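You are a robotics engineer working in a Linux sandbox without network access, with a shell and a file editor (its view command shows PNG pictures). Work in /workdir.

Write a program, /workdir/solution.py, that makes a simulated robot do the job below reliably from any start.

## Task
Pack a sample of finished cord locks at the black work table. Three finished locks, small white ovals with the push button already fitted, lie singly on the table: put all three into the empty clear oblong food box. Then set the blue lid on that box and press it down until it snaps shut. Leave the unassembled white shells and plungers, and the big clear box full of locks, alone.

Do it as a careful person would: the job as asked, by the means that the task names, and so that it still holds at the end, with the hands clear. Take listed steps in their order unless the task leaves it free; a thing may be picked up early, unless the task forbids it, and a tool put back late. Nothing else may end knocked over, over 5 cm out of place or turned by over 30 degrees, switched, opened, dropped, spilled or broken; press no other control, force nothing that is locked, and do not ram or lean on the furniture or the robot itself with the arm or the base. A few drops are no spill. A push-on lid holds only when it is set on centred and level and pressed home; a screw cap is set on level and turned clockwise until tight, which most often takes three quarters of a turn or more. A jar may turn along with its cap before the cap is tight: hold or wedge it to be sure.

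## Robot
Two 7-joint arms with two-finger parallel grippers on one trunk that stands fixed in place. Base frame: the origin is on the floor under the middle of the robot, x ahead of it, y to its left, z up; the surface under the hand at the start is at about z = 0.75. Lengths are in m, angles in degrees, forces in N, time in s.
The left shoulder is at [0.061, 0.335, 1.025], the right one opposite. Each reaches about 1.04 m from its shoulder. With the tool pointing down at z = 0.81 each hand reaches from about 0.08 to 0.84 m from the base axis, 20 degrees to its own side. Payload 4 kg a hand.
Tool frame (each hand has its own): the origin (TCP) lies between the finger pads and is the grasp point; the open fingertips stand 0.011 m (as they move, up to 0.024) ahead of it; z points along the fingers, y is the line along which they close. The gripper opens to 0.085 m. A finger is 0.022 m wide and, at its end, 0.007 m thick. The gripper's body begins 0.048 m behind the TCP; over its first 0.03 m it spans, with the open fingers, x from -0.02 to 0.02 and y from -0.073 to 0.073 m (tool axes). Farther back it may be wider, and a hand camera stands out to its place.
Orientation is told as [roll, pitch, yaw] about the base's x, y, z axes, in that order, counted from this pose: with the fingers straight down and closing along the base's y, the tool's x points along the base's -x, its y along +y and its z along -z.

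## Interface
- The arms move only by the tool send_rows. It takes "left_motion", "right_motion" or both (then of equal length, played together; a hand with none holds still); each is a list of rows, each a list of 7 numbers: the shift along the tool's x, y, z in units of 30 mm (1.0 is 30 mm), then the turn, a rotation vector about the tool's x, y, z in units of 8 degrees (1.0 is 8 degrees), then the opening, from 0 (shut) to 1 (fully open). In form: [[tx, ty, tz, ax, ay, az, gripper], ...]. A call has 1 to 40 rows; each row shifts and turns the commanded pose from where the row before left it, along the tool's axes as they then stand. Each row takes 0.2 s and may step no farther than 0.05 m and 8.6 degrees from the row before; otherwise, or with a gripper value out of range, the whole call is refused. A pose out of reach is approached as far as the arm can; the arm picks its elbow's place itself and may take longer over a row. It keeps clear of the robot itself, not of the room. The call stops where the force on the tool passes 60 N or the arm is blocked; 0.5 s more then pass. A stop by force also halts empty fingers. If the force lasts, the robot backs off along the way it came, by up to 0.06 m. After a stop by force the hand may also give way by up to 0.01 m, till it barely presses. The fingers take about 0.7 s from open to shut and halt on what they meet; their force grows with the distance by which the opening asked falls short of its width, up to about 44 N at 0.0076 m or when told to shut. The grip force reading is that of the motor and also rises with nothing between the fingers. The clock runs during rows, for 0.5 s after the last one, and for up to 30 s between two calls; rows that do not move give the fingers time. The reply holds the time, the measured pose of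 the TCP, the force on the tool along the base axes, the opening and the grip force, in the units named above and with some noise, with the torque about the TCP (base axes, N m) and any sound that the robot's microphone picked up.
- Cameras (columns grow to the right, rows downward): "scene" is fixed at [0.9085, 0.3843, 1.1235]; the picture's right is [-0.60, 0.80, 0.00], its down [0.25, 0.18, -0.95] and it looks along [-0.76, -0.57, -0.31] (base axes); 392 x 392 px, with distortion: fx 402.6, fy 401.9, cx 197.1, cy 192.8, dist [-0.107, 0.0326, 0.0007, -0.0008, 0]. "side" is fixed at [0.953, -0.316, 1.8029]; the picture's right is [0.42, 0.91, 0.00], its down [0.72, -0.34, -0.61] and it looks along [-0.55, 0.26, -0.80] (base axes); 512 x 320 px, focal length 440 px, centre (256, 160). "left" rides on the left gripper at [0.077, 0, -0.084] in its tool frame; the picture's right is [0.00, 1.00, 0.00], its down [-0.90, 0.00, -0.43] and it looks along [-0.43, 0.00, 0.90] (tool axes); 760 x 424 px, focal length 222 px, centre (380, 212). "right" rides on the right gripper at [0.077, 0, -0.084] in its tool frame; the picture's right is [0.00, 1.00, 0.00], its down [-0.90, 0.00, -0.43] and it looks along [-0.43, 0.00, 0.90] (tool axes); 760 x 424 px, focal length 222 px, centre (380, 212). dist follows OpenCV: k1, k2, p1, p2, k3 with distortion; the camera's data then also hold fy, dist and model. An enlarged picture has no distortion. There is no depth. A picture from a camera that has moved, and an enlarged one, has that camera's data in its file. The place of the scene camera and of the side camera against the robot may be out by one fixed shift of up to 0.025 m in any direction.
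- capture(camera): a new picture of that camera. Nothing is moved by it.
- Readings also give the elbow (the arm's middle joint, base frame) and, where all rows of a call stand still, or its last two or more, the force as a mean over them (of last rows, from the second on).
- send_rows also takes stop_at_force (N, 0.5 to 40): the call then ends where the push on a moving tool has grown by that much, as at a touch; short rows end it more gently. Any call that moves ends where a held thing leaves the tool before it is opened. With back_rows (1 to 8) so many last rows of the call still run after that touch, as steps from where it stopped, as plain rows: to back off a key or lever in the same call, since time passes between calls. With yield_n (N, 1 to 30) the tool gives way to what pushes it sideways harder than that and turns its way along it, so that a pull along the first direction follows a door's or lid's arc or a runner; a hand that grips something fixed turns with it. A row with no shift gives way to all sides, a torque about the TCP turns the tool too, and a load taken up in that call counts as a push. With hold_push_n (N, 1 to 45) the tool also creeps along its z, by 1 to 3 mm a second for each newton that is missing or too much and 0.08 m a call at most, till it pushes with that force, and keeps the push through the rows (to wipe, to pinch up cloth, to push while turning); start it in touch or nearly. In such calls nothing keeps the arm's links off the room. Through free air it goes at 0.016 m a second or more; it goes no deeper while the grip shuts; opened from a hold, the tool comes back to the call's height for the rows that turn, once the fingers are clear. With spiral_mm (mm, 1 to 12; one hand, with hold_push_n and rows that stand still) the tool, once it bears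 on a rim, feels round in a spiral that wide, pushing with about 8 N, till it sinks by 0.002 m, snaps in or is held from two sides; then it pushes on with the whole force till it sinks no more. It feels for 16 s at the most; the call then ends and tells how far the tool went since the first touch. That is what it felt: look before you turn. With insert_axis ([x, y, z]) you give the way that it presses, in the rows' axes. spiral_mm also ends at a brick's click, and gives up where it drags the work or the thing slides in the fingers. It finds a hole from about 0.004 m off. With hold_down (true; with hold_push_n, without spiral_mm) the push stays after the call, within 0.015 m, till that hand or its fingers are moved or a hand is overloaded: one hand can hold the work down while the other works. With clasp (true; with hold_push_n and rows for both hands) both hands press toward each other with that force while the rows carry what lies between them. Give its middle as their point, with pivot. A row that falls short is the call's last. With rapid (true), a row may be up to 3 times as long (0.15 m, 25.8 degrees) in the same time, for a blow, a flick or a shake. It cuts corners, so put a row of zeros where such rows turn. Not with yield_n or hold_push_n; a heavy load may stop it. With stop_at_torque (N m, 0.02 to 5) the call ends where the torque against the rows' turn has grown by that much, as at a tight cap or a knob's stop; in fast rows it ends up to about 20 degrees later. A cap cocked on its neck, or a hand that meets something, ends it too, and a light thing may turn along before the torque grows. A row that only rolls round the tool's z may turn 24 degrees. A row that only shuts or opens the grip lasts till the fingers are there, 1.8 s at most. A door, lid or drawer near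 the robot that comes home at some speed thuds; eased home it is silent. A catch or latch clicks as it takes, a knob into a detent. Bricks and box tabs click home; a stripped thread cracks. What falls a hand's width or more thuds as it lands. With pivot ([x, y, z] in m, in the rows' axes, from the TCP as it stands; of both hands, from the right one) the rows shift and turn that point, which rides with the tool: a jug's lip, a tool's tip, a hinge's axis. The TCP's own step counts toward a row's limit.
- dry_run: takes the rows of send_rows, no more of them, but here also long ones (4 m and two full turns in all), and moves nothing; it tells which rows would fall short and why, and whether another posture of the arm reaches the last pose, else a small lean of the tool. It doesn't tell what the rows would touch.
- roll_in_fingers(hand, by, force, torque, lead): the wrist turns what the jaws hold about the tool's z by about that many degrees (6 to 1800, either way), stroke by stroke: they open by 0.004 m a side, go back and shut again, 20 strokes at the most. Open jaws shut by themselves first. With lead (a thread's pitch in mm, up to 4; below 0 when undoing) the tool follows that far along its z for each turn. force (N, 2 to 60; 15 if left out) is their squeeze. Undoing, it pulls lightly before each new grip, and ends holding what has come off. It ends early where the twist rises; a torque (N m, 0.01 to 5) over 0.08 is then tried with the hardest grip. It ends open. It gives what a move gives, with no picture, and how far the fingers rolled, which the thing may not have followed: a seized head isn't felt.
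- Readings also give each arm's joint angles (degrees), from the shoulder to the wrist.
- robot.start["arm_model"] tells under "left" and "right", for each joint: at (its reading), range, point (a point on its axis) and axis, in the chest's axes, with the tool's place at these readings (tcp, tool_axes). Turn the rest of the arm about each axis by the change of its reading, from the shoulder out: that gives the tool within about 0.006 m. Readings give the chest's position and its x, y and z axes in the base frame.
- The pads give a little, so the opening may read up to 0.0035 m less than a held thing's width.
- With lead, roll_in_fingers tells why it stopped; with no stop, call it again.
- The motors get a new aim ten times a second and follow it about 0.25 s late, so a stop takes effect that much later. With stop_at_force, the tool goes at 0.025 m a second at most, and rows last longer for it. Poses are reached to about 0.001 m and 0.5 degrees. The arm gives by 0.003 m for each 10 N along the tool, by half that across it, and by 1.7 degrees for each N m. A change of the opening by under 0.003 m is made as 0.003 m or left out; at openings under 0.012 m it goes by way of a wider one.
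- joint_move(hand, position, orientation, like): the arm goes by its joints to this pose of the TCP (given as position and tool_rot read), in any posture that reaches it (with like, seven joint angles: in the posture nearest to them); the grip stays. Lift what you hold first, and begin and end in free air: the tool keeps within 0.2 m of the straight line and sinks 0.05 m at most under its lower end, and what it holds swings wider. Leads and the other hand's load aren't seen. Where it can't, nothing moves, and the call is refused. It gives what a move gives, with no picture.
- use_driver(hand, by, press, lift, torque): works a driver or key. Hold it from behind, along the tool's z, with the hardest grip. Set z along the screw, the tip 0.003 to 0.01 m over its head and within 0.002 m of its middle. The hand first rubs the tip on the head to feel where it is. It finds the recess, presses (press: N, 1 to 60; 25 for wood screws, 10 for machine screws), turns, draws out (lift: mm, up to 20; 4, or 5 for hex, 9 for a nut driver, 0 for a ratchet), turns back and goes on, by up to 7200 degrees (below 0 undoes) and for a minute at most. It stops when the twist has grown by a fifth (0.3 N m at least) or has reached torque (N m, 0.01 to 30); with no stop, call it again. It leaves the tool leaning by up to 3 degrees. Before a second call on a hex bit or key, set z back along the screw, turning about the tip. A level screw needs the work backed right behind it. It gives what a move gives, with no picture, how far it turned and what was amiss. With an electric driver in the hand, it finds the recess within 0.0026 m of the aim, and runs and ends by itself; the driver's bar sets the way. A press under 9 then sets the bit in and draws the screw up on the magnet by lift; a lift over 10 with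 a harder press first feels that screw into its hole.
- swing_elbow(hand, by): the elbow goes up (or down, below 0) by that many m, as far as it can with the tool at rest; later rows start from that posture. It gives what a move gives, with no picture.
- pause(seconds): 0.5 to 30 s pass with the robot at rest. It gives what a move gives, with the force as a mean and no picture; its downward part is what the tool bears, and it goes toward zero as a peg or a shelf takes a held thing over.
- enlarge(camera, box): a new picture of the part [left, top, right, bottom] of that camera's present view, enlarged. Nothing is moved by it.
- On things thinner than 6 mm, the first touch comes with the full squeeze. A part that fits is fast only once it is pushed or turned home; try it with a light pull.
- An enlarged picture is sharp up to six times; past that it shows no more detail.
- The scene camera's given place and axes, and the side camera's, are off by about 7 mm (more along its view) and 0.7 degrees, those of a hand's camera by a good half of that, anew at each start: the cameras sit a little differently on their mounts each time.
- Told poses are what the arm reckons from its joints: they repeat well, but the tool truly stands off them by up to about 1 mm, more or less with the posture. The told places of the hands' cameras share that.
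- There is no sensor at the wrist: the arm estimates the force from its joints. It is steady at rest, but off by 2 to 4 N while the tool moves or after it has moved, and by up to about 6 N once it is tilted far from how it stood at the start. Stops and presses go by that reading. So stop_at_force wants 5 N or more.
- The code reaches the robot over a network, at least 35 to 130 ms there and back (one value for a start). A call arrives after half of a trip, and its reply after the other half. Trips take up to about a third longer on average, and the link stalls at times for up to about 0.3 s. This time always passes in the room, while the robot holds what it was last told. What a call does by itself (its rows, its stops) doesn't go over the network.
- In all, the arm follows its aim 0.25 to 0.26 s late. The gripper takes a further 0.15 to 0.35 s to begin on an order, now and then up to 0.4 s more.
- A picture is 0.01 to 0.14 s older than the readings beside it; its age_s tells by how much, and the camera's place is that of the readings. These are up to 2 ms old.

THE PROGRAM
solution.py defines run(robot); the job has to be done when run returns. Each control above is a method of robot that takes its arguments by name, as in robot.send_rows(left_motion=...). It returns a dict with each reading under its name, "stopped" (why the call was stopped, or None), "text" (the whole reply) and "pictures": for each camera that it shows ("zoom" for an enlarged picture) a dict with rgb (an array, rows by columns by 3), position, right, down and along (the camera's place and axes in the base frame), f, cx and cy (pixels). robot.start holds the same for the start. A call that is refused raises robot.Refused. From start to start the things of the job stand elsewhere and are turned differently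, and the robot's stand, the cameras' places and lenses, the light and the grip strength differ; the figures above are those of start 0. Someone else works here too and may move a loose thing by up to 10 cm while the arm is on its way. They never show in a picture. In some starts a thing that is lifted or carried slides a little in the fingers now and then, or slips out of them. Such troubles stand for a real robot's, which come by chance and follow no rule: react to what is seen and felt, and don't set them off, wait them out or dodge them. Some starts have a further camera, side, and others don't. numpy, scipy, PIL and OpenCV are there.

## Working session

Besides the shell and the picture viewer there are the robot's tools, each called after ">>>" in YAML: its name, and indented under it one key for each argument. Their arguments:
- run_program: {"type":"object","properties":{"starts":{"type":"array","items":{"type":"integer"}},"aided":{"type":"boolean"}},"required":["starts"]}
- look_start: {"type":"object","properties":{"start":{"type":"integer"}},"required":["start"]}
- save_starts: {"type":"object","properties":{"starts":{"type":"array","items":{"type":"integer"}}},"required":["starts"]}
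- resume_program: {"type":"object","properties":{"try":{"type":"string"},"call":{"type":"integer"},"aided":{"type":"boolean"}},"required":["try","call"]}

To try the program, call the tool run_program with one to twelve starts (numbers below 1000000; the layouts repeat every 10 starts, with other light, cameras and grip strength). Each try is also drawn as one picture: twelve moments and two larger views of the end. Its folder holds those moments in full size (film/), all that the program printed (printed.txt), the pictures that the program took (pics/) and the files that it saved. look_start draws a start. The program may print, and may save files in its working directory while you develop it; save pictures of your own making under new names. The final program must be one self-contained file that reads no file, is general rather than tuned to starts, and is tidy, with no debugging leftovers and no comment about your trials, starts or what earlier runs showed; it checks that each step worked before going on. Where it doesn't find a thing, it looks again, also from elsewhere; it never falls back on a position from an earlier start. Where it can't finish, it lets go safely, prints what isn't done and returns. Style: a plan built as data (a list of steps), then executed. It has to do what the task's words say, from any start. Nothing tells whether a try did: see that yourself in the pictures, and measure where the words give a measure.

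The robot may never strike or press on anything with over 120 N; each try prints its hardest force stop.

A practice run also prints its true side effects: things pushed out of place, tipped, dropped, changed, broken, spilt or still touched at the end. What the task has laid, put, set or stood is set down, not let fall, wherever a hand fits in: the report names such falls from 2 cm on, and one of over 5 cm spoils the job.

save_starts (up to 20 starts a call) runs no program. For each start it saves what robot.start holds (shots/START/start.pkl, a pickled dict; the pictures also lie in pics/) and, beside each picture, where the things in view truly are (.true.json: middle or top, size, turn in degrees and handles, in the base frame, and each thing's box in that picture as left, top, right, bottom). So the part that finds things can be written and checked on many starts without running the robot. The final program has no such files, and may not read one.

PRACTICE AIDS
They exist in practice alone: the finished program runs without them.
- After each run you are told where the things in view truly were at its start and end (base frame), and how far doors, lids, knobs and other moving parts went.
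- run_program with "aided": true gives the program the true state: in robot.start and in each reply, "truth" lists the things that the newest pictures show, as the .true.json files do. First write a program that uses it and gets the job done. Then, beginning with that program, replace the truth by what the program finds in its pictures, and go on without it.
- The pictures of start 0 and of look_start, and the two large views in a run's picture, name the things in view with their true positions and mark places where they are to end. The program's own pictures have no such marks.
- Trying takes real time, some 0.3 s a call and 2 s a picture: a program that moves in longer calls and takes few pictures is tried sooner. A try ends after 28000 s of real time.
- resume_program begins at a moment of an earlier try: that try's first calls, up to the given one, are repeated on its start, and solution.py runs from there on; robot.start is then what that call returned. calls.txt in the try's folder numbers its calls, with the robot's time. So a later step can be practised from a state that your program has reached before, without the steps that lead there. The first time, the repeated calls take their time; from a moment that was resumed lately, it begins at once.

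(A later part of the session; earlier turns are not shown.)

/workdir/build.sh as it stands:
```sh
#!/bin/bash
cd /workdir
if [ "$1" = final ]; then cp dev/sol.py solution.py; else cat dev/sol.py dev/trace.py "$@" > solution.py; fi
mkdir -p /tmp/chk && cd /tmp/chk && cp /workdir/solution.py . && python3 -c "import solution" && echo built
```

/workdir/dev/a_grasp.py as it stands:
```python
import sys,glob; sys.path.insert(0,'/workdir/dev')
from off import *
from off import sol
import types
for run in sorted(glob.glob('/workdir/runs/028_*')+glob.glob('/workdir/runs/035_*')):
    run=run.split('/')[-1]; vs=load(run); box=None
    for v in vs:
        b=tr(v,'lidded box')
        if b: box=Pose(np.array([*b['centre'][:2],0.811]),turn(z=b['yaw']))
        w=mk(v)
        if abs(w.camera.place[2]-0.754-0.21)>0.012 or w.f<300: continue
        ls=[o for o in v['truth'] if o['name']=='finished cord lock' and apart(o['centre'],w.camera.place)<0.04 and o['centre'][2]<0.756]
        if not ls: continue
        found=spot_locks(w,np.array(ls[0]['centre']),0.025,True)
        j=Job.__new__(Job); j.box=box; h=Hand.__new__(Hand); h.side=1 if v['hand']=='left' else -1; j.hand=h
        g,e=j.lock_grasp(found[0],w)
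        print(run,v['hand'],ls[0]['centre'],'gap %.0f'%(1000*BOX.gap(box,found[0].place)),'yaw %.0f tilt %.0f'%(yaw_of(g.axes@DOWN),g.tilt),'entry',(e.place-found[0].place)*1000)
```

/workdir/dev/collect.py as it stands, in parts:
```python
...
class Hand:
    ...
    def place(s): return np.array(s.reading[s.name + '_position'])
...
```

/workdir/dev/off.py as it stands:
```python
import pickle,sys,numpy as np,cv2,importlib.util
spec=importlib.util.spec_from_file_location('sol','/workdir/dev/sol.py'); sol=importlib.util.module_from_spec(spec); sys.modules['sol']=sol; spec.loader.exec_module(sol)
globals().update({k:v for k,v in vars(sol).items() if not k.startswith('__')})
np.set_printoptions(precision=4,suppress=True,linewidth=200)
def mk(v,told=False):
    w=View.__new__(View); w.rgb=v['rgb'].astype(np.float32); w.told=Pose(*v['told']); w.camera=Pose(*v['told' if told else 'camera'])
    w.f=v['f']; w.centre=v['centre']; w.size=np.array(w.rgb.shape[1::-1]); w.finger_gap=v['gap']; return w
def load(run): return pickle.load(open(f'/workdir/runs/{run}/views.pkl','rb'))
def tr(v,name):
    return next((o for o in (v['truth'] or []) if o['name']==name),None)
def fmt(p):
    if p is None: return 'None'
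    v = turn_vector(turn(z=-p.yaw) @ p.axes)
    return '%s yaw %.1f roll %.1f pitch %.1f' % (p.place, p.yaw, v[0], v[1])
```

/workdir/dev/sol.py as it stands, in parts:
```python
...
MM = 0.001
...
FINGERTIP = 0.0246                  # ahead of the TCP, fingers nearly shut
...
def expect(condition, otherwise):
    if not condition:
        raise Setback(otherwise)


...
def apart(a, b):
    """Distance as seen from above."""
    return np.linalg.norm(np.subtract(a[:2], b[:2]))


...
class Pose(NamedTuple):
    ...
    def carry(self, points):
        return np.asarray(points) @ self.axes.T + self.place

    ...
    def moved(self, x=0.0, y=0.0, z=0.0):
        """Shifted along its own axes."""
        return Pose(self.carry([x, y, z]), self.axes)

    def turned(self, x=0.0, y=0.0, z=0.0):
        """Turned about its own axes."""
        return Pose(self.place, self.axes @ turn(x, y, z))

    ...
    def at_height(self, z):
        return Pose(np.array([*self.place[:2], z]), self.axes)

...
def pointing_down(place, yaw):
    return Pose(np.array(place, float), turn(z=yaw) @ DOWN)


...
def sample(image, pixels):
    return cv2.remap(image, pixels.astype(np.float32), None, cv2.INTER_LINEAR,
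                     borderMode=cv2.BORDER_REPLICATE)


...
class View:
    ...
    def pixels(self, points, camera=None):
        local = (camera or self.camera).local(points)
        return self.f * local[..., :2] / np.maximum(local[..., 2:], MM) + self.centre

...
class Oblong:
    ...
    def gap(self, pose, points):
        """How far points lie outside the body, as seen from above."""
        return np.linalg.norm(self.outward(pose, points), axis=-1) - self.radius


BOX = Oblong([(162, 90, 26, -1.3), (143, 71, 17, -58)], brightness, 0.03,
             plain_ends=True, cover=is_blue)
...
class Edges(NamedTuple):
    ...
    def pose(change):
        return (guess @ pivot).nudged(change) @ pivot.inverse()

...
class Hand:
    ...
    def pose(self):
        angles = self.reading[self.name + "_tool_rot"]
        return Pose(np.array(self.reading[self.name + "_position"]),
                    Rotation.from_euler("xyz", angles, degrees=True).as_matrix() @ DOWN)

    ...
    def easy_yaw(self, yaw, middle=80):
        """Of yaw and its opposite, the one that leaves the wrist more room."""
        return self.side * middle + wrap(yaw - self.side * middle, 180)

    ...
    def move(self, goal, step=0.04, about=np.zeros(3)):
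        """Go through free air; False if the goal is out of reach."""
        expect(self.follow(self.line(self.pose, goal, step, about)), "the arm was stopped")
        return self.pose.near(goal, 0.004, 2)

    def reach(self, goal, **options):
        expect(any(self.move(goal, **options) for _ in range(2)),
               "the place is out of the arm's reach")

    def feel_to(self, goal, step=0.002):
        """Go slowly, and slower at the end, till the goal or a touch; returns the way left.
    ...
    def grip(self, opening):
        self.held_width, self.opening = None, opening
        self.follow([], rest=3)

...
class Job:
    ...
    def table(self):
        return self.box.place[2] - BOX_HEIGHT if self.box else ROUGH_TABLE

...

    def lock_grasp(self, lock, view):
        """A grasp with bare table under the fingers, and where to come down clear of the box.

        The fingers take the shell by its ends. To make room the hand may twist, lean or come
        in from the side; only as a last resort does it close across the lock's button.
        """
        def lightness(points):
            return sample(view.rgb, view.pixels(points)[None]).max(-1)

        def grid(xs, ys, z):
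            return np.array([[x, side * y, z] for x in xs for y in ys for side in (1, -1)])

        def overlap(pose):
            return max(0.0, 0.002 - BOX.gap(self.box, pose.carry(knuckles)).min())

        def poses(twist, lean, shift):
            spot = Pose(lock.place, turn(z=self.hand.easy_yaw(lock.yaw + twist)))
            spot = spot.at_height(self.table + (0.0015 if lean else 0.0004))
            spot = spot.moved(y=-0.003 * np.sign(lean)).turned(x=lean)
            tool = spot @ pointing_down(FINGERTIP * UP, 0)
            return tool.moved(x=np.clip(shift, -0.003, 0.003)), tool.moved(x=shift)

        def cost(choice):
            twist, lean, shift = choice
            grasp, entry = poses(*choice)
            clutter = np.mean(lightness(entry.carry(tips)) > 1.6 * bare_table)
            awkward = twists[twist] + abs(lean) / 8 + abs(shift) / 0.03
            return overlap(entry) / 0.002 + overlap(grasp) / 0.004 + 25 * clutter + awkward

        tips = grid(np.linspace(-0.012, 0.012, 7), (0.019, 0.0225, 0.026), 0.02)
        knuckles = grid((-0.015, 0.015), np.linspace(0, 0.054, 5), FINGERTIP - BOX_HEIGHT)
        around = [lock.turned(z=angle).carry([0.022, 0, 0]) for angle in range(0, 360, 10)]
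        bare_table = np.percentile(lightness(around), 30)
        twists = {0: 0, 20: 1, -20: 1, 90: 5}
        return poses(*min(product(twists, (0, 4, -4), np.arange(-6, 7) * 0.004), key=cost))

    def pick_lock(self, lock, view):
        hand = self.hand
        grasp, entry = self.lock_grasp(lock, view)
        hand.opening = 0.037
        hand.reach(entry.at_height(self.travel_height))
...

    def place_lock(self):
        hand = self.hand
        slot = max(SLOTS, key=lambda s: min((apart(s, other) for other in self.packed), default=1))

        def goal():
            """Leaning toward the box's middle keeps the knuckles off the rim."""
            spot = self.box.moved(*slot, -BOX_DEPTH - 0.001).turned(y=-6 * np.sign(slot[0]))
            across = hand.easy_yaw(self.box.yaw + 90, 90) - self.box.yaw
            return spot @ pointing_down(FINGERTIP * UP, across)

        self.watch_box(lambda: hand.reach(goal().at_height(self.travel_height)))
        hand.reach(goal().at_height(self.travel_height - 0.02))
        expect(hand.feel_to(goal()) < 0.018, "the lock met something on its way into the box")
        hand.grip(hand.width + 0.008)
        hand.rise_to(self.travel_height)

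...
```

```bash
cd /workdir && grep -v "^     fit\|   box\|packed" runs/038_start82/trace.txt | awk '/^   lock|calib/{p=9} p>0{print; p--}' | cut -c1-170 | sed -n 30,100p; echo; grep -h -A3 "^   lock" runs/02[8]*/trace.txt runs/035*/trace.txt | grep felt | awk '{print $2}' | sort -n | uniq -c | tr '\n' ';'
```

```text
    t129.0 l n3 [0.6283, 0.1281, 0.7787] [-0.1, 0.4, 0.0] F [0.5, 0.4, -0.6] w 0.0367   
    t130.6 l n3 [0.6292, 0.1286, 0.7814] [0.3, 0.0, 0.0] F [0.0, 0.2, 2.9] w 0.0115   
   grip 0.012 -> 0.0115 0.1 [0.0, 0.2, 2.9]
  Setback: the fingers missed the lock.
    t132.6 l n3 [0.6291, 0.1286, 0.7815] [0.3, 0.0, 0.0] F [0.2, -0.1, -2.0] w 0.0235   
   lock [0.6301 0.1275 0.7543] yaw 0.0 roll 0.0 pitch 0.0 grasp yaw 0 entry [0.    0.    0.021] [('finished', [0.63, 0.129, 0.754], 90.0, 90), ('finished', [0.491, -0.123
    t157.6 l n6 [0.6296, 0.1277, 0.8714] [-0.1, -0.2, -0.1] F [1.1, 0.0, 1.0] w 0.0377   
    t163.4 l n26 [0.6301, 0.1277, 0.7754] [-0.1, -0.2, -0.1] F [0.2, -0.3, -0.3] w 0.0377 {'stop_at_force': 6.0}  
   felt 0.2 mm short t 163.4 [0.6301 0.1277 0.7754] [0.2, -0.3, -0.3]
    t165.1 l n3 [0.6301, 0.1277, 0.7755] [-0.1, -0.2, 0.4] F [0.7, -0.2, -0.8] w 0.024   
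   grip 0.012 -> 0.024 27.7 [0.7, -0.2, -0.8]
    t167.1 l n7 [0.6299, 0.1271, 0.871] [0.0, 0.1, -0.1] F [0.8, 2.0, 0.4] w 0.024   
    t172.8 l n26 [0.4841, 0.0147, 0.8715] [-6.1, -0.1, 177.4] F [0.5, -0.1, 0.4] w 0.024   
    t174.2 l n3 [0.4847, 0.0153, 0.8508] [-6.1, -0.1, 177.4] F [0.0, 1.6, 0.0] w 0.024   
   lock [ 0.4913 -0.1235  0.7543] yaw 0.0 roll 0.0 pitch 0.0 grasp yaw -160 entry [-0.0209 -0.0126  0.022 ] [('finished', [0.485, 0.017, 0.758], -93.0, 90), ('finished', 
    t226.1 r n20 [0.4707, -0.1364, 0.8713] [-4.1, 0.2, -159.8] F [1.3, -1.1, -0.6] w 0.0367   
    t231.9 r n26 [0.4705, -0.1354, 0.7776] [-3.7, -0.2, -160.2] F [-1.1, -0.6, -1.8] w 0.0367 {'stop_at_force': 6.0}  
   felt 1.4 mm short t 231.9 [ 0.4705 -0.1354  0.7776] [-1.1, -0.6, -1.8]
    t234.6 r n11 [0.4898, -0.1299, 0.7774] [-4.2, 0.2, -159.7] F [1.0, -1.7, 0.9] w 0.0367 {'stop_at_force': 6.0}  
   felt 1.0 mm short t 234.6 [ 0.4898 -0.1299  0.7774] [1.0, -1.7, 0.9]
    t236.8 r n3 [0.4917, -0.129, 0.7809] [-4.3, 0.7, -159.7] F [0.7, -1.8, 8.8] w 0.0084   
   grip 0.012 -> 0.0084 0.9 [0.7, -1.8, 8.8]
  Setback: the fingers missed the lock.
   lock [ 0.4911 -0.122   0.7538] yaw -6.0 roll 0.0 pitch 0.0 grasp yaw -26 entry [ 0.0195 -0.0148  0.022 ] [('finished', [0.485, 0.019, 0.758], -93.0, 90), ('finished', 
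    t259.3 r n3 [0.5106, -0.137, 0.8705] [4.3, -0.3, -25.8] F [1.5, -2.7, 0.5] w 0.0377   
    t265.0 r n26 [0.5108, -0.1362, 0.7767] [3.6, 0.2, -26.3] F [-0.8, -3.6, -0.9] w 0.0377 {'stop_at_force': 6.0}  
   felt 1.0 mm short t 265.0 [ 0.5108 -0.1362  0.7767] [-0.8, -3.6, -0.9]
    t267.8 r n11 [0.4918, -0.128, 0.7766] [4.0, -0.1, -25.9] F [-0.2, -0.9, 0.5] w 0.0377 {'stop_at_force': 6.0}  
   felt 0.5 mm short t 267.8 [ 0.4918 -0.128   0.7766] [-0.2, -0.9, 0.5]
    t269.7 r n3 [0.4925, -0.1285, 0.7825] [4.3, 0.0, -25.8] F [-2.1, -3.6, 10.2] w 0.0113   
   grip 0.012 -> 0.0113 11.1 [-2.1, -3.6, 10.2]
  Setback: the fingers missed the lock.
   lock [ 0.4913 -0.1206  0.7536] yaw 0.0 roll 0.0 pitch 0.0 grasp yaw -160 entry [-0.0172 -0.0113  0.022 ] [('finished', [0.485, 0.021, 0.758], -94.0, 90), ('finished', 
    t297.9 r n21 [0.4739, -0.1314, 0.8701] [-3.8, 0.0, -160.0] F [-1.5, -2.3, -0.7] w 0.0367   
    t303.7 r n26 [0.4736, -0.132, 0.7764] [-3.8, 0.0, -160.0] F [0.1, -2.7, -0.3] w 0.0367 {'stop_at_force': 6.0}  
   felt 0.9 mm short t 303.7 [ 0.4736 -0.132   0.7764] [0.1, -2.7, -0.3]
    t306.2 r n10 [0.4907, -0.1262, 0.7763] [-4.5, 0.0, -159.9] F [1.4, 0.2, 0.3] w 0.0367 {'stop_at_force': 6.0}  
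   felt 0.6 mm short t 306.2 [ 0.4907 -0.1262  0.7763] [1.4, 0.2, 0.3]
    t308.0 r n3 [0.4909, -0.1263, 0.7763] [-4.5, 0.0, -160.0] F [1.7, 0.2, 0.4] w 0.0233   
   grip 0.012 -> 0.0233 27.5 [1.7, 0.2, 0.4]
    t309.9 r n7 [0.4737, -0.1316, 0.8695] [-3.7, -0.2, -160.0] F [-1.3, -3.8, -0.2] w 0.0233   

      1 0.1;      1 0.2;      1 0.3;      4 0.4;      4 0.5;      6 0.6;      3 0.7;      4 0.8;      2 0.9;      2 1.0;      1 1.1;      2 1.2;      2 1.4;      3 1.5;      2 1.7;      1 1.8;
```

```bash
cd /workdir && python3 - <<'E'
p='dev/sol.py'; s=open(p).read()
a=s.index('    def lock_grasp(self'); b=s.index('    def place_lock(self')
s=s[:a]+'''    def lock_grasp(self, lock, view):
        """A grasp with bare table under the fingers, and where to come down clear of the box.

        The shell is rounded, so the fingertips take its ends level and right down on the table.
        To make room the hand may twist, keep to one side or come in from ahead or behind; only
        as a last resort does it close across the lock's button.
        """
        def lightness(points):
            return sample(view.rgb, view.pixels(points)[None]).max(-1)

        def grid(xs, ys, z):
            return np.array([[x, side * y, z] for x in xs for y in ys for side in (1, -1)])

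        def overlap(pose):
            return max(0.0, MM - BOX.gap(self.box, pose.carry(knuckles)).min())

        def poses(twist, aside, ahead):
            tool = pointing_down(lock.place, self.hand.easy_yaw(lock.yaw + twist))
            tool = tool.at_height(self.table + FINGERTIP - 0.0005).moved(y=aside)
            return tool.moved(x=np.clip(ahead, -0.003, 0.003)), tool.moved(x=ahead)

        def cost(choice):
            twist, aside, ahead = choice
            grasp, entry = poses(*choice)
            clutter = np.mean(lightness(entry.carry(tips)) > 1.6 * bare_table)
            awkward = twists[twist] + abs(aside) / 0.01 + abs(ahead) / 0.03
            return overlap(entry) / 0.003 + overlap(grasp) / 0.006 + 25 * clutter + awkward

        tips = grid(np.linspace(-0.012, 0.012, 7), (0.019, 0.0225, 0.026), 0.02)
        knuckles = grid((-0.015, 0.015), np.linspace(0, 0.054, 5), 0)
        around = [lock.turned(z=angle).carry([0.022, 0, 0]) for angle in range(0, 360, 10)]
        bare_table = np.percentile(lightness(around), 30)
        twists = {0: 0, 20: 1, -20: 1, 90: 5}
        choices = product(twists, (0, 0.003, -0.003), np.arange(-6, 7) * 0.004)
        return poses(*min(choices, key=cost))

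    def pick_lock(self, lock, view):
        hand = self.hand
        grasp, entry = self.lock_grasp(lock, view)
        hand.opening = 0.037
        hand.reach(entry.at_height(self.travel_height))
        expect(hand.feel_to(entry) < 0.03, "something is in the fingers' way")
        if hand.reading["stopped"]:
            hand.move(hand.pose.moved(z=-MM))
        if apart(entry.place, grasp.place) > MM:
            hand.feel_to(grasp.at_height(hand.pose.place[2]))
        hand.grip(0.012)
        expect(0.016 < hand.width < 0.028, "the fingers missed the lock")
        hand.held_width, self.taken_from = 0.015, hand.pose
        hand.move(entry.at_height(self.travel_height), step=0.02)

'''+s[b:]
open(p,'w').write(s)
E
python3 dev/a_grasp.py | grep -v "yaw 0 tilt 0 entry \[ 0.  0. 20"; ./build.sh
```

```text
028_start40 right [0.36, -0.21, 0.754] gap 69 yaw 0 tilt 0 entry [ 0.   0.  20.1]
028_start40 right [0.44, -0.23, 0.754] gap 102 yaw 0 tilt 0 entry [ 0.   0.  20.1]
028_start40 left [0.58, 0.03, 0.754] gap 147 yaw 0 tilt 0 entry [ 0.   0.  20.1]
028_start41 right [0.44, -0.18, 0.754] gap 81 yaw 0 tilt 0 entry [ 0.   0.  20.1]
028_start41 right [0.36, -0.16, 0.754] gap 100 yaw 0 tilt 0 entry [ 0.   0.  20.1]
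028_start41 left [0.58, 0.08, 0.754] gap 89 yaw 0 tilt 0 entry [ 0.   0.  20.1]
028_start42 right [0.49, -0.13, 0.754] gap 49 yaw 0 tilt 0 entry [ 0.  -3.  20.1]
028_start42 right [0.41, -0.11, 0.754] gap 61 yaw 0 tilt 0 entry [ 0.   0.  20.1]
028_start42 left [0.63, 0.13, 0.754] gap 112 yaw 0 tilt 0 entry [ 0.   0.  20.1]
028_start43 right [0.41, -0.16, 0.754] gap 97 yaw 0 tilt 0 entry [ 0.   0.  20.1]
028_start43 right [0.49, -0.18, 0.754] gap 59 yaw 0 tilt 0 entry [ 0.   0.  20.1]
028_start43 left [0.63, 0.08, 0.754] gap 77 yaw 0 tilt 0 entry [ 0.   0.  20.1]
028_start44 right [0.36, -0.16, 0.754] gap 85 yaw 0 tilt 0 entry [ 0.   0.  20.1]
028_start44 right [0.44, -0.18, 0.754] gap 84 yaw 0 tilt 0 entry [ 0.   0.  20.1]
028_start44 left [0.58, 0.08, 0.754] gap 129 yaw 0 tilt 0 entry [ 0.   0.  20.1]
028_start45 right [0.41, -0.16, 0.754] gap 97 yaw 0 tilt 0 entry [ 0.   0.  20.1]
028_start45 right [0.49, -0.18, 0.754] gap 103 yaw 0 tilt 0 entry [ 0.   0.  20.1]
028_start45 left [0.63, 0.08, 0.754] gap 106 yaw 0 tilt 0 entry [ 0.   0.  20.1]
028_start46 right [0.41, -0.16, 0.754] gap 63 yaw 0 tilt 0 entry [ 0.   0.  20.1]
028_start46 right [0.49, -0.18, 0.754] gap 62 yaw 0 tilt 0 entry [ 0.   0.  20.1]
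028_start46 left [0.63, 0.08, 0.754] gap 173 yaw 0 tilt 0 entry [ 0.   0.  20.1]
028_start47 right [0.36, -0.16, 0.754] gap 56 yaw 0 tilt 0 entry [ 0.  -3.  20.1]
028_start47 right [0.44, -0.18, 0.754] gap 89 yaw 0 tilt 0 entry [ 0.   0.  20.1]
028_start47 left [0.58, 0.08, 0.754] gap 146 yaw 0 tilt 0 entry [ 0.   0.  20.1]
028_start48 right [0.41, -0.16, 0.754] gap 76 yaw 0 tilt 0 entry [ 0.   0.  20.1]
028_start48 right [0.49, -0.18, 0.754] gap 75 yaw 0 tilt 0 entry [ 0.   0.  20.1]
028_start48 left [0.63, 0.08, 0.754] gap 124 yaw 0 tilt 0 entry [ 0.   0.  20.1]
028_start49 right [0.36, -0.11, 0.754] gap 74 yaw 0 tilt 0 entry [ 0.   0.  20.1]
028_start49 right [0.44, -0.13, 0.754] gap 125 yaw 0 tilt 0 entry [ 0.   0.  20.1]
028_start49 left [0.58, 0.13, 0.754] gap 192 yaw 0 tilt 0 entry [ 0.   0.  20.1]
035_start102 right [0.41, -0.11, 0.754] gap 60 yaw 0 tilt 0 entry [ 0.   0.  20.1]
035_start102 right [0.49, -0.13, 0.754] gap 48 yaw -160 tilt 0 entry [-14.009   -8.2914  20.1   ]
035_start102 left [0.63, 0.13, 0.754] gap 112 yaw 0 tilt 0 entry [ 0.   0.  20.1]
035_start107 right [0.36, -0.16, 0.754] gap 54 yaw 0 tilt 0 entry [ 0.  -3.  20.1]
035_start107 right [0.44, -0.18, 0.754] gap 88 yaw 0 tilt 0 entry [ 0.   0.  20.1]
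035_start107 left [0.58, 0.08, 0.754] gap 145 yaw 0 tilt 0 entry [ 0.   0.  20.1]
035_start108 right [0.41, -0.16, 0.754] gap 76 yaw 0 tilt 0 entry [ 0.   0.  20.1]
035_start108 right [0.49, -0.18, 0.754] gap 75 yaw 0 tilt 0 entry [ 0.   0.  20.1]
035_start108 left [0.63, 0.08, 0.754] gap 126 yaw 0 tilt 0 entry [ 0.   0.  20.1]
built
```

>>> run_program:
  starts: [62,72,82,92,67,77]
  aided: true

```text
start 62: the program ran to its end; ended at 246 s after 116 calls; force stops 0; side effects: none; picture: runs/039_start62/film.png
truly, at the start (base frame, m): finished cord lock middle [0.63, 0.13, 0.754], turned 90.0 degrees; lidded box middle [0.498, -0.001, 0.78], turned -92.0 degrees; finished cord lock middle [0.49, -0.13, 0.754], turned 90.0 degrees; finished cord lock middle [0.41, -0.11, 0.754], turned 90.0 degrees; cord lock button middle [0.497, -0.13, 0.754], slid to -0.0 (shut 0.0, open 0.004); cord lock button middle [0.417, -0.11, 0.754], slid to -0.0 (shut 0.0, open 0.004); bench scale tare button middle [0.634, -0.085, 0.769], slid to -0.0 (shut 0.0, open 0.002); parts scoop middle [0.698, -0.162, 0.771], turned -180.0 degrees; spring stock bag middle [0.672, -0.345, 0.761]; lid middle [0.51, 0.221, 0.763], turned 90.0 degrees; bench scale middle [0.72, -0.03, 0.759], turned -90.0 degrees; shell stock bag middle [0.669, -0.451, 0.766]; clear cup middle [0.805, -0.365, 0.785], turned 90.0 degrees; purple cord bag middle [0.876, -0.217, 0.785]; cord lock button middle [0.637, 0.13, 0.754], slid to -0.0 (shut 0.0, open 0.004); long lilac cord middle [0.874, -0.217, 0.778]
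truly, at the end (base frame, m): finished cord lock middle [0.511, 0.021, 0.758], turned -92.0 degrees; lidded box middle [0.494, 0.001, 0.78], turned -93.0 degrees; finished cord lock middle [0.479, 0.021, 0.758], turned 88.0 degrees; finished cord lock middle [0.507, -0.02, 0.758], turned 87.0 degrees; shell stock bag middle [0.669, -0.451, 0.766]
truly, parts that move: cord lock button slides from 0 (shut) to 4 (open) mm: -0 at the start, -0 to -0 on the way, -0 at the end; bench scale tare button slides from 0 (shut) to 2 (open) mm: -0 at the start, -0 to -0 on the way, -0 at the end; work lamp switch slides from 0 (shut) to 2 (open) mm: -0 at the start, -0 to -0 on the way, -0 at the end
  Setback: it slipped out of the fingers.
Done: the locks are in the box and its lid has snapped shut.

start 72: the program ran to its end; ended at 226 s after 100 calls; force stops 0; side effects: none; picture: runs/039_start72/film.png
truly, at the start (base frame, m): finished cord lock middle [0.63, 0.13, 0.754], turned 90.0 degrees; lidded box middle [0.498, -0.001, 0.78], turned -92.0 degrees; finished cord lock middle [0.49, -0.13, 0.754], turned 90.0 degrees; finished cord lock middle [0.41, -0.11, 0.754], turned 90.0 degrees; lid middle [0.51, 0.221, 0.763], turned 90.0 degrees; cord lock button middle [0.417, -0.11, 0.754], slid to -0.0 (shut 0.0, open 0.004); cord lock button middle [0.497, -0.13, 0.754], slid to -0.0 (shut 0.0, open 0.004); bench scale tare button middle [0.634, -0.085, 0.769], slid to -0.0 (shut 0.0, open 0.002); cord lock button middle [0.637, 0.13, 0.754], slid to -0.0 (shut 0.0, open 0.004); parts scoop middle [0.698, -0.162, 0.771], turned -180.0 degrees; bench scale middle [0.72, -0.03, 0.759], turned -90.0 degrees; spring stock bag middle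 [0.672, -0.345, 0.761]
truly, at the end (base frame, m): finished cord lock middle [0.511, 0.022, 0.758], turned -93.0 degrees; lidded box middle [0.493, 0.004, 0.78], turned -92.0 degrees; finished cord lock middle [0.479, 0.023, 0.758], turned 87.0 degrees; finished cord lock middle [0.507, -0.016, 0.758], turned 87.0 degrees; shell stock bag middle [0.669, -0.451, 0.766]
truly, parts that move: cord lock button slides from 0 (shut) to 4 (open) mm: -0 at the start, -0 to -0 on the way, -0 at the end; bench scale tare button slides from 0 (shut) to 2 (open) mm: -0 at the start, -0 to -0 on the way, -0 at the end; work lamp switch slides from 0 (shut) to 2 (open) mm: -0 at the start, -0 to -0 on the way, -0 at the end
Done: the locks are in the box and its lid has snapped shut.

start 82: the program ran to its end; ended at 213 s after 100 calls; force stops 0; side effects: none; picture: runs/039_start82/film.png
truly, at the start (base frame, m): finished cord lock middle [0.63, 0.13, 0.754], turned 90.0 degrees; lidded box middle [0.498, -0.001, 0.78], turned -92.0 degrees; finished cord lock middle [0.49, -0.13, 0.754], turned 90.0 degrees; finished cord lock middle [0.41, -0.11, 0.754], turned 90.0 degrees; lid middle [0.51, 0.22, 0.763], turned 90.0 degrees; cord lock button middle [0.497, -0.13, 0.754], slid to -0.0 (shut 0.0, open 0.004); cord lock button middle [0.417, -0.11, 0.754], slid to -0.0 (shut 0.0, open 0.004); bench scale tare button middle [0.634, -0.085, 0.769], slid to -0.0 (shut 0.0, open 0.002); parts scoop middle [0.698, -0.162, 0.771], turned 180.0 degrees; spring stock bag middle [0.672, -0.345, 0.761]; cord lock button middle [0.637, 0.13, 0.754], slid to -0.0 (shut 0.0, open 0.004); bench scale middle [0.72, -0.03, 0.759], turned -90.0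 degrees; shell stock bag middle [0.669, -0.452, 0.766]; clear cup middle [0.805, -0.365, 0.785], turned 90.0 degrees
truly, at the end (base frame, m): finished cord lock middle [0.508, 0.021, 0.758], turned -93.0 degrees; lidded box middle [0.492, 0.003, 0.78], turned -92.0 degrees; finished cord lock middle [0.477, 0.022, 0.758], turned 93.0 degrees; finished cord lock middle [0.505, -0.018, 0.758], turned 81.0 degrees; shell stock bag middle [0.669, -0.452, 0.766]
truly, parts that move: cord lock button slides from 0 (shut) to 4 (open) mm: -0 at the start, -0 to -0 on the way, -0 at the end; bench scale tare button slides from 0 (shut) to 2 (open) mm: -0 at the start, -0 to -0 on the way, -0 at the end; work lamp switch slides from 0 (shut) to 2 (open) mm: -0 at the start, -0 to -0 on the way, -0 at the end
Done: the locks are in the box and its lid has snapped shut.

start 92: the program ran to its end; ended at 278 s after 144 calls; force stops 0; side effects: none; picture: runs/039_start92/film.png
truly, at the start (base frame, m): finished cord lock middle [0.63, 0.13, 0.754], turned 90.0 degrees; lidded box middle [0.498, -0.001, 0.78], turned -92.0 degrees; finished cord lock middle [0.49, -0.13, 0.754], turned 90.0 degrees; finished cord lock middle [0.41, -0.11, 0.754], turned 90.0 degrees; lid middle [0.51, 0.221, 0.763], turned 90.0 degrees; cord lock button middle [0.497, -0.13, 0.754], slid to -0.0 (shut 0.0, open 0.004); bench scale tare button middle [0.634, -0.085, 0.769], slid to -0.0 (shut 0.0, open 0.002); cord lock button middle [0.417, -0.11, 0.754], slid to -0.0 (shut 0.0, open 0.004); parts scoop middle [0.698, -0.162, 0.771], turned -180.0 degrees; cord lock button middle [0.637, 0.13, 0.754], slid to -0.0 (shut 0.0, open 0.004); bench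 scale middle [0.72, -0.03, 0.759], turned -90.0 degrees; spring stock bag middle [0.672, -0.345, 0.761]; work lamp middle [0.88, 0.111, 0.978], turned 0.0 degrees; shell stock bag middle [0.669, -0.451, 0.766]; purple cord bag middle [0.876, -0.217, 0.785]; clear cup middle [0.805, -0.365, 0.785], turned 90.0 degrees
truly, at the end (base frame, m): finished cord lock middle [0.508, 0.026, 0.758], turned -90.0 degrees; lidded box middle [0.493, 0.006, 0.78], turned -92.0 degrees; finished cord lock middle [0.479, 0.025, 0.758], turned 87.0 degrees; finished cord lock middle [0.508, -0.015, 0.758], turned 87.0 degrees; shell stock bag middle [0.669, -0.451, 0.766]
truly, parts that move: cord lock button slides from 0 (shut) to 4 (open) mm: -0 at the start, -0 to -0 on the way, -0 at the end; bench scale tare button slides from 0 (shut) to 2 (open) mm: -0 at the start, -0 to -0 on the way, -0 at the end; work lamp switch slides from 0 (shut) to 2 (open) mm: -0 at the start, -0 to -0 on the way, -0 at the end
  Setback: it slipped out of the fingers.
  Setback: it slipped out of the fingers.
Done: the locks are in the box and its lid has snapped shut.

start 67: the program ran to its end; ended at 257 s after 130 calls; force stops 0; side effects: none; picture: runs/039_start67/film.png
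truly, at the start (base frame, m): finished cord lock middle [0.58, 0.08, 0.754], turned 90.0 degrees; lidded box middle [0.395, -0.053, 0.78], turned -170.0 degrees; finished cord lock middle [0.44, -0.18, 0.754], turned 90.0 degrees; finished cord lock middle [0.36, -0.16, 0.754], turned 90.0 degrees; lid middle [0.46, 0.171, 0.763], turned 90.0 degrees; cord lock button middle [0.447, -0.18, 0.754], slid to -0.0 (shut 0.0, open 0.004); cord lock button middle [0.367, -0.16, 0.754], slid to -0.0 (shut 0.0, open 0.004); cord lock button middle [0.587, 0.08, 0.754], slid to -0.0 (shut 0.0, open 0.004); bench scale tare button middle [0.584, -0.135, 0.769], slid to -0.0 (shut 0.0, open 0.002); parts scoop middle [0.648, -0.212, 0.771], turned -180.0 degrees
truly, at the end (base frame, m): finished cord lock middle [0.422, -0.061, 0.758], turned -165.0 degrees; lidded box middle [0.4, -0.047, 0.78], turned -171.0 degrees; finished cord lock middle [0.416, -0.028, 0.758], turned 13.0 degrees; finished cord lock middle [0.383, -0.064, 0.758], turned 10.0 degrees; spring stock bag middle [0.622, -0.395, 0.761]; shell stock bag middle [0.619, -0.501, 0.766]; lid middle [0.4, -0.047, 0.809], turned 9.0 degrees
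truly, parts that move: cord lock button slides from 0 (shut) to 4 (open) mm: -0 at the start, -0 to -0 on the way, -0 at the end; bench scale tare button slides from 0 (shut) to 2 (open) mm: -0 at the start, -0 to -0 on the way, -0 at the end; work lamp switch slides from 0 (shut) to 2 (open) mm: -0 at the start, -0 to -0 on the way, -0 at the end
  Setback: it slipped out of the fingers.
  Setback: it slipped out of the fingers.
Done: the locks are in the box and its lid has snapped shut.

start 77: the program ran to its end; ended at 200 s after 100 calls; force stops 0; side effects: none; picture: runs/039_start77/film.png
truly, at the start (base frame, m): finished cord lock middle [0.58, 0.08, 0.754], turned 90.0 degrees; lidded box middle [0.395, -0.053, 0.78], turned -170.0 degrees; finished cord lock middle [0.44, -0.18, 0.754], turned 90.0 degrees; finished cord lock middle [0.36, -0.16, 0.754], turned 90.0 degrees; lid middle [0.46, 0.171, 0.763], turned 90.0 degrees; cord lock button middle [0.587, 0.08, 0.754], slid to -0.0 (shut 0.0, open 0.004); cord lock button middle [0.447, -0.18, 0.754], slid to -0.0 (shut 0.0, open 0.004); cord lock button middle [0.367, -0.16, 0.754], slid to -0.0 (shut 0.0, open 0.004); bench scale tare button middle [0.584, -0.135, 0.769], slid to -0.0 (shut 0.0, open 0.002); parts scoop middle [0.648, -0.212, 0.771], turned -180.0 degrees; work lamp middle [0.83, 0.061, 0.978], turned 0.0 degrees; bench scale middle [0.67, -0.08, 0.759], turned -90.0 degrees
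truly, at the end (base frame, m): finished cord lock middle [0.421, -0.056, 0.758], turned -170.0 degrees; lidded box middle [0.401, -0.047, 0.78], turned -169.0 degrees; finished cord lock middle [0.417, -0.027, 0.758], turned 11.0 degrees; finished cord lock middle [0.381, -0.064, 0.758], turned 12.0 degrees; spring stock bag middle [0.622, -0.395, 0.761]; shell stock bag middle [0.619, -0.501, 0.766]; lid middle [0.401, -0.047, 0.809], turned 12.0 degrees
truly, parts that move: cord lock button slides from 0 (shut) to 4 (open) mm: -0 at the start, -0 to -0 on the way, -0 at the end; bench scale tare button slides from 0 (shut) to 2 (open) mm: -0 at the start, -0 to -0 on the way, -0 at the end; work lamp switch slides from 0 (shut) to 2 (open) mm: -0 at the start, -0 to -0 on the way, -0 at the end
Done: the locks are in the box and its lid has snapped shut.
```

```bash
cd /workdir && for s in 62 92 67; do echo == $s; grep -v "^     fit" runs/039_start$s/trace.txt | grep -B6 -A0 "Setback\|^Step" | grep -B6 "Setback" | cut -c1-200; done; echo; for s in 62 72 82 92 67 77; do grep -A8 "^   lock" runs/039_start$s/trace.txt | grep "^   lock\|felt\|grip" | cut -c1-100 | paste - - - | awk '{print}' | sed 's/  */ /g; s/roll 0.0 pitch 0.0//' | cut -c1-230; done
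```

```text
== 62
    t181.8 l n10 [0.4679, 0.2229, 0.7911] [-0.4, 3.2, 90.0] F [0.1, 0.7, 0.9] w 0.026 {'stop_at_force': 6.0}  
   felt 1.4 mm short t 181.8 [0.4679 0.2229 0.7911] [0.1, 0.7, 0.9]
    t183.3 l n3 [0.4685, 0.2226, 0.7919] [-0.2, 3.2, 90.0] F [0.3, 3.4, 4.5] w 0.012   
   grip 0.000 -> 0.012 27.9 [0.3, 3.4, 4.5]
    t185.9 l n10 [0.4668, 0.2207, 0.875] [-0.1, 0.1, 90.1] F [1.8, 1.9, -0.8] w 0.012   
    t187.5 l n9 [0.4711, 0.0852, 0.8768] [0.1, -0.2, 88.7] F [-1.1, 1.1, -1.7] w 0.0  stopped in row 6 (left hand): the held thing left the tool; the comman 
  Setback: it slipped out of the fingers.
== 92
    t179.8 l n9 [0.4721, 0.0357, 0.8775] [-0.4, 0.1, 87.5] F [-1.3, 1.7, 0.1] w 0.012   
   box [ 0.4979 -0.0007  0.8112] yaw 87.4 roll 0.0 pitch -0.0 [('lidded b', [0.499, -0.001, 0.78], -93.0, 0)]
   see_lid 1 rel [-0.      0.0003  0.0005] yaw 0.1 roll 0.5 pitch 0.2 world [0.5154 0.0338 0.8403] yaw -92.4 roll 0.9 pitch 0.1 guess [0.5151 0.0338 0.8398] yaw -92.5 roll 0.4 pitch -0.1 [('lid', [0.5
    t181.3 l n4 [0.4674, -0.0066, 0.8848] [8.7, -3.5, 87.1] F [-0.1, 0.1, -0.4] w 0.012   
    t182.4 l n3 [0.4659, -0.0065, 0.8744] [8.9, -3.0, 87.1] F [-0.6, 0.5, -0.1] w 0.012   
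    t188.6 l n40 [0.4492, 0.0014, 0.8478] [0.3, -3.4, 87.5] F [-1.4, 0.1, 0.8] w 0.0 {'stop_at_force': 6.0} stopped in row 30 (left hand): the held thing left the tool; the comma 
  Setback: it slipped out of the fingers.
--
   felt 0.7 mm short t 206.2 [0.4425 0.0001 0.8403] [-0.5, 1.1, 0.7]
    t207.9 l n3 [0.4422, 0.0003, 0.8404] [-3.0, -3.1, 87.6] F [0.0, 0.7, 1.6] w 0.012   
   grip 0.000 -> 0.012 36.4 [0.0, 0.7, 1.6]
    t209.5 l n5 [0.4436, 0.002, 0.8765] [0.4, 0.0, 87.4] F [-0.7, 0.4, 1.0] w 0.012   
    t210.9 l n4 [0.4717, 0.0355, 0.8769] [-0.2, 0.0, 87.2] F [-0.9, 1.3, -0.3] w 0.012   
    t212.6 l n6 [0.5911, 0.0302, 0.9479] [-0.2, 0.0, 87.3] F [0.3, 0.8, -0.1] w 0.0  stopped in row 6 (left hand): the held thing left the tool; the comman ['heard: thud']
  Setback: it slipped out of the fingers.
== 67
   see_lid 1 rel [-0.0007  0.0004 -0.0116] yaw 0.6 roll 0.3 pitch 0.5 world [0.4606 0.1691 0.7558] yaw -89.6 roll 0.2 pitch -3.0 guess [0.4611 0.169  0.7558] yaw -90.0 roll 0.2 pitch -3.4 [('lid', [0.
    t164.9 l n10 [0.418, 0.1713, 0.7916] [-0.3, 3.1, 90.2] F [-1.9, -0.1, -0.8] w 0.0263 {'stop_at_force': 6.0} stopped in row 9 (left hand): the force on the tool changed by as much 
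   felt 2.1 mm short t 164.9 [0.418  0.1713 0.7916] [-1.9, -0.1, -0.8]
    t166.4 l n3 [0.4181, 0.1711, 0.7924] [-0.4, 3.1, 90.2] F [-0.6, -1.5, 0.3] w 0.0119   
   grip 0.000 -> 0.0119 25.6 [-0.6, -1.5, 0.3]
    t168.6 l n10 [0.4171, 0.1691, 0.8767] [0.1, -0.3, 90.6] F [-0.3, 0.9, -0.5] w 0.0  stopped in row 9 (left hand): the held thing left the tool; the comman 
  Setback: it slipped out of the fingers.
--
   see_lid 1 rel [ 0.0004  0.     -0.0121] yaw 0.4 roll 0.1 pitch 0.3 world [0.4363 0.168  0.7557] yaw -90.5 roll 0.1 pitch -3.2 guess [0.4367 0.168  0.7558] yaw -90.6 roll 0.1 pitch -3.5 [('lid', [0.
    t186.4 l n10 [0.394, 0.1705, 0.7916] [-0.2, 3.5, 89.6] F [-3.1, 0.9, 2.7] w 0.0256 {'stop_at_force': 6.0}  
   felt 2.0 mm short t 186.4 [0.394  0.1705 0.7916] [-3.1, 0.9, 2.7]
    t187.9 l n3 [0.394, 0.1701, 0.7919] [-0.4, 3.5, 89.6] F [-1.6, 2.6, 2.7] w 0.0119   
   grip 0.000 -> 0.0119 25.9 [-1.6, 2.6, 2.7]
    t190.6 l n10 [0.3939, 0.1678, 0.875] [0.2, 0.0, 89.5] F [0.6, 2.4, -0.4] w 0.0  stopped in row 10 (left hand): the held thing left the tool; the comma 
  Setback: it slipped out of the fingers.

 lock [ 0.4106 -0.1106 0.7542] yaw 0.0  grasp yaw 0 entry [0. 0. 0.0201	 felt 0.8 mm short t 50.7 [ 0.4104 -0.1101 0.7736] [1.0, 1.5, 1.9]	 grip 0.012 -> 0.0239 27.9 [1.4, 2.3, 3.0]
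 lock [ 0.4904 -0.1298 0.7542] yaw 0.0  grasp yaw 0 entry [ 0. -0.003 0.02 	 felt 0.2 mm short t 87.1 [ 0.4905 -0.133 0.7742] [1.6, -0.4, -0.4]	 grip 0.012 -> 0.0239 27.5 [2.0, -0.2, 0.6]
 lock [0.6305 0.1306 0.7542] yaw 0.0  grasp yaw 0 entry [0. 0. 0.0202] [	 felt 1.1 mm short t 140.4 [0.6302 0.1295 0.7744] [2.8, 0.9, 0.0]	 grip 0.012 -> 0.0239 27.6 [2.9, 0.8, 0.2]
 lock [ 0.4106 -0.11 0.7535] yaw 0.0  grasp yaw 0 entry [0. 0. 0.0201	 felt 1.6 mm short t 48.6 [ 0.4101 -0.11 0.7751] [-0.9, 0.3, 1.9]	 grip 0.012 -> 0.024 34.8 [-1.3, -1.0, 1.4]
 lock [ 0.4904 -0.1298 0.7535] yaw 0.0  grasp yaw 0 entry [ 0. -0.003 0.02 	 felt 0.7 mm short t 85.8 [ 0.4898 -0.133 0.7732] [-0.8, 0.7, 1.7]	 grip 0.012 -> 0.024 34.8 [-0.9, 1.2, 1.4]
 lock [0.6302 0.1294 0.7535] yaw 0.0  grasp yaw 0 entry [0. 0. 0.0209] [	 felt 0.6 mm short t 140.8 [0.6298 0.1292 0.7741] [0.1, -0.6, -0.2]	 grip 0.012 -> 0.024 34.7 [-0.1, 0.4, 0.5]
 lock [ 0.41 -0.11 0.7533] yaw 0.0  grasp yaw 0 entry [0. 0. 0.0201	 felt 0.5 mm short t 40.9 [ 0.4102 -0.1097 0.7731] [0.9, -3.9, 0.8]	 grip 0.012 -> 0.024 28.2 [-0.6, -2.7, 1.8]
 lock [ 0.4898 -0.1304 0.7533] yaw 0.0  grasp yaw 0 entry [ 0. -0.003 0.0	 felt 0.4 mm short t 77.4 [ 0.4901 -0.1333 0.7731] [-0.8, -1.0, 1.5]	 grip 0.012 -> 0.024 27.8 [-0.1, -1.7, 2.9]
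 lock [0.6296 0.1291 0.7533] yaw 0.0  grasp yaw 0 entry [0. 0. 0.021] [('f	 felt 0.2 mm short t 130.8 [0.6294 0.1291 0.7742] [-1.5, 1.0, -1.0]	 grip 0.012 -> 0.024 27.5 [-1.4, 1.0, -0.6]
 lock [ 0.4106 -0.1091 0.754 ] yaw 0.0  grasp yaw 0 entry [0. 0. 0.0201	 felt 0.6 mm short t 40.1 [ 0.411 -0.1088 0.7738] [0.6, 0.6, 2.3]	 grip 0.012 -> 0.0241 35.6 [0.8, 0.6, 3.7]
 lock [ 0.4904 -0.1295 0.754 ] yaw 0.0  grasp yaw 0 entry [ 0. -0.003 0.0	 felt 1.3 mm short t 76.8 [ 0.4895 -0.1321 0.7747] [-0.4, 0.4, 0.3]	 grip 0.012 -> 0.0241 35.3 [-0.5, 0.7, 0.6]
 lock [0.6296 0.1315 0.754 ] yaw 0.0  grasp yaw 0 entry [0. 0. 0.0205] [	 felt 0.8 mm short t 131.0 [0.6296 0.1309 0.774 ] [-0.8, 0.8, 0.9]	 grip 0.012 -> 0.0241 36.0 [-0.6, 1.0, 1.3]
 lock [ 0.3602 -0.161 0.7538] yaw 0.0  grasp yaw 0 entry [ 0. -0.003 0.0	 felt 0.6 mm short t 48.6 [ 0.3606 -0.1638 0.7735] [1.8, 0.1, 0.6]	 grip 0.012 -> 0.0241 25.8 [1.4, -0.1, 0.3]
 lock [ 0.44 -0.1805 0.7538] yaw 0.0  grasp yaw 0 entry [0. 0. 0.0199	 felt 0.9 mm short t 79.1 [ 0.4401 -0.1808 0.7746] [0.9, 0.1, 0.3]	 grip 0.012 -> 0.0241 26.2 [0.7, 0.2, 0.7]
 lock [0.5807 0.079 0.7538] yaw 0.0  grasp yaw 0 entry [0. 0. 0.0205] [	 felt 0.9 mm short t 128.1 [0.5806 0.0783 0.7749] [-1.3, -0.2, -0.4]	 grip 0.012 -> 0.0241 25.6 [-1.2, -0.3, -0.1]
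 lock [ 0.3605 -0.1595 0.754 ] yaw 0.0  grasp yaw 0 entry [ 0. -0.003 0.0	 felt 1.1 mm short t 39.4 [ 0.361 -0.162 0.7749] [-0.2, 0.1, 1.5]	 grip 0.012 -> 0.0241 22.1 [-0.2, 0.1, 1.8]
 lock [ 0.44 -0.1796 0.754 ] yaw 0.0  grasp yaw 0 entry [0. 0. 0.0201	 felt 1.4 mm short t 69.9 [ 0.4409 -0.1792 0.7731] [-0.2, 0.4, 0.7]	 grip 0.012 -> 0.0241 21.8 [0.5, -0.8, 3.3]
 lock [0.5792 0.0808 0.754 ] yaw 0.0  grasp yaw 0 entry [0. 0. 0.0204] [	 felt 0.8 mm short t 119.2 [0.5786 0.0803 0.7747] [3.1, 0.9, 0.9]	 grip 0.012 -> 0.0241 21.6 [3.1, 0.9, 1.0]
```

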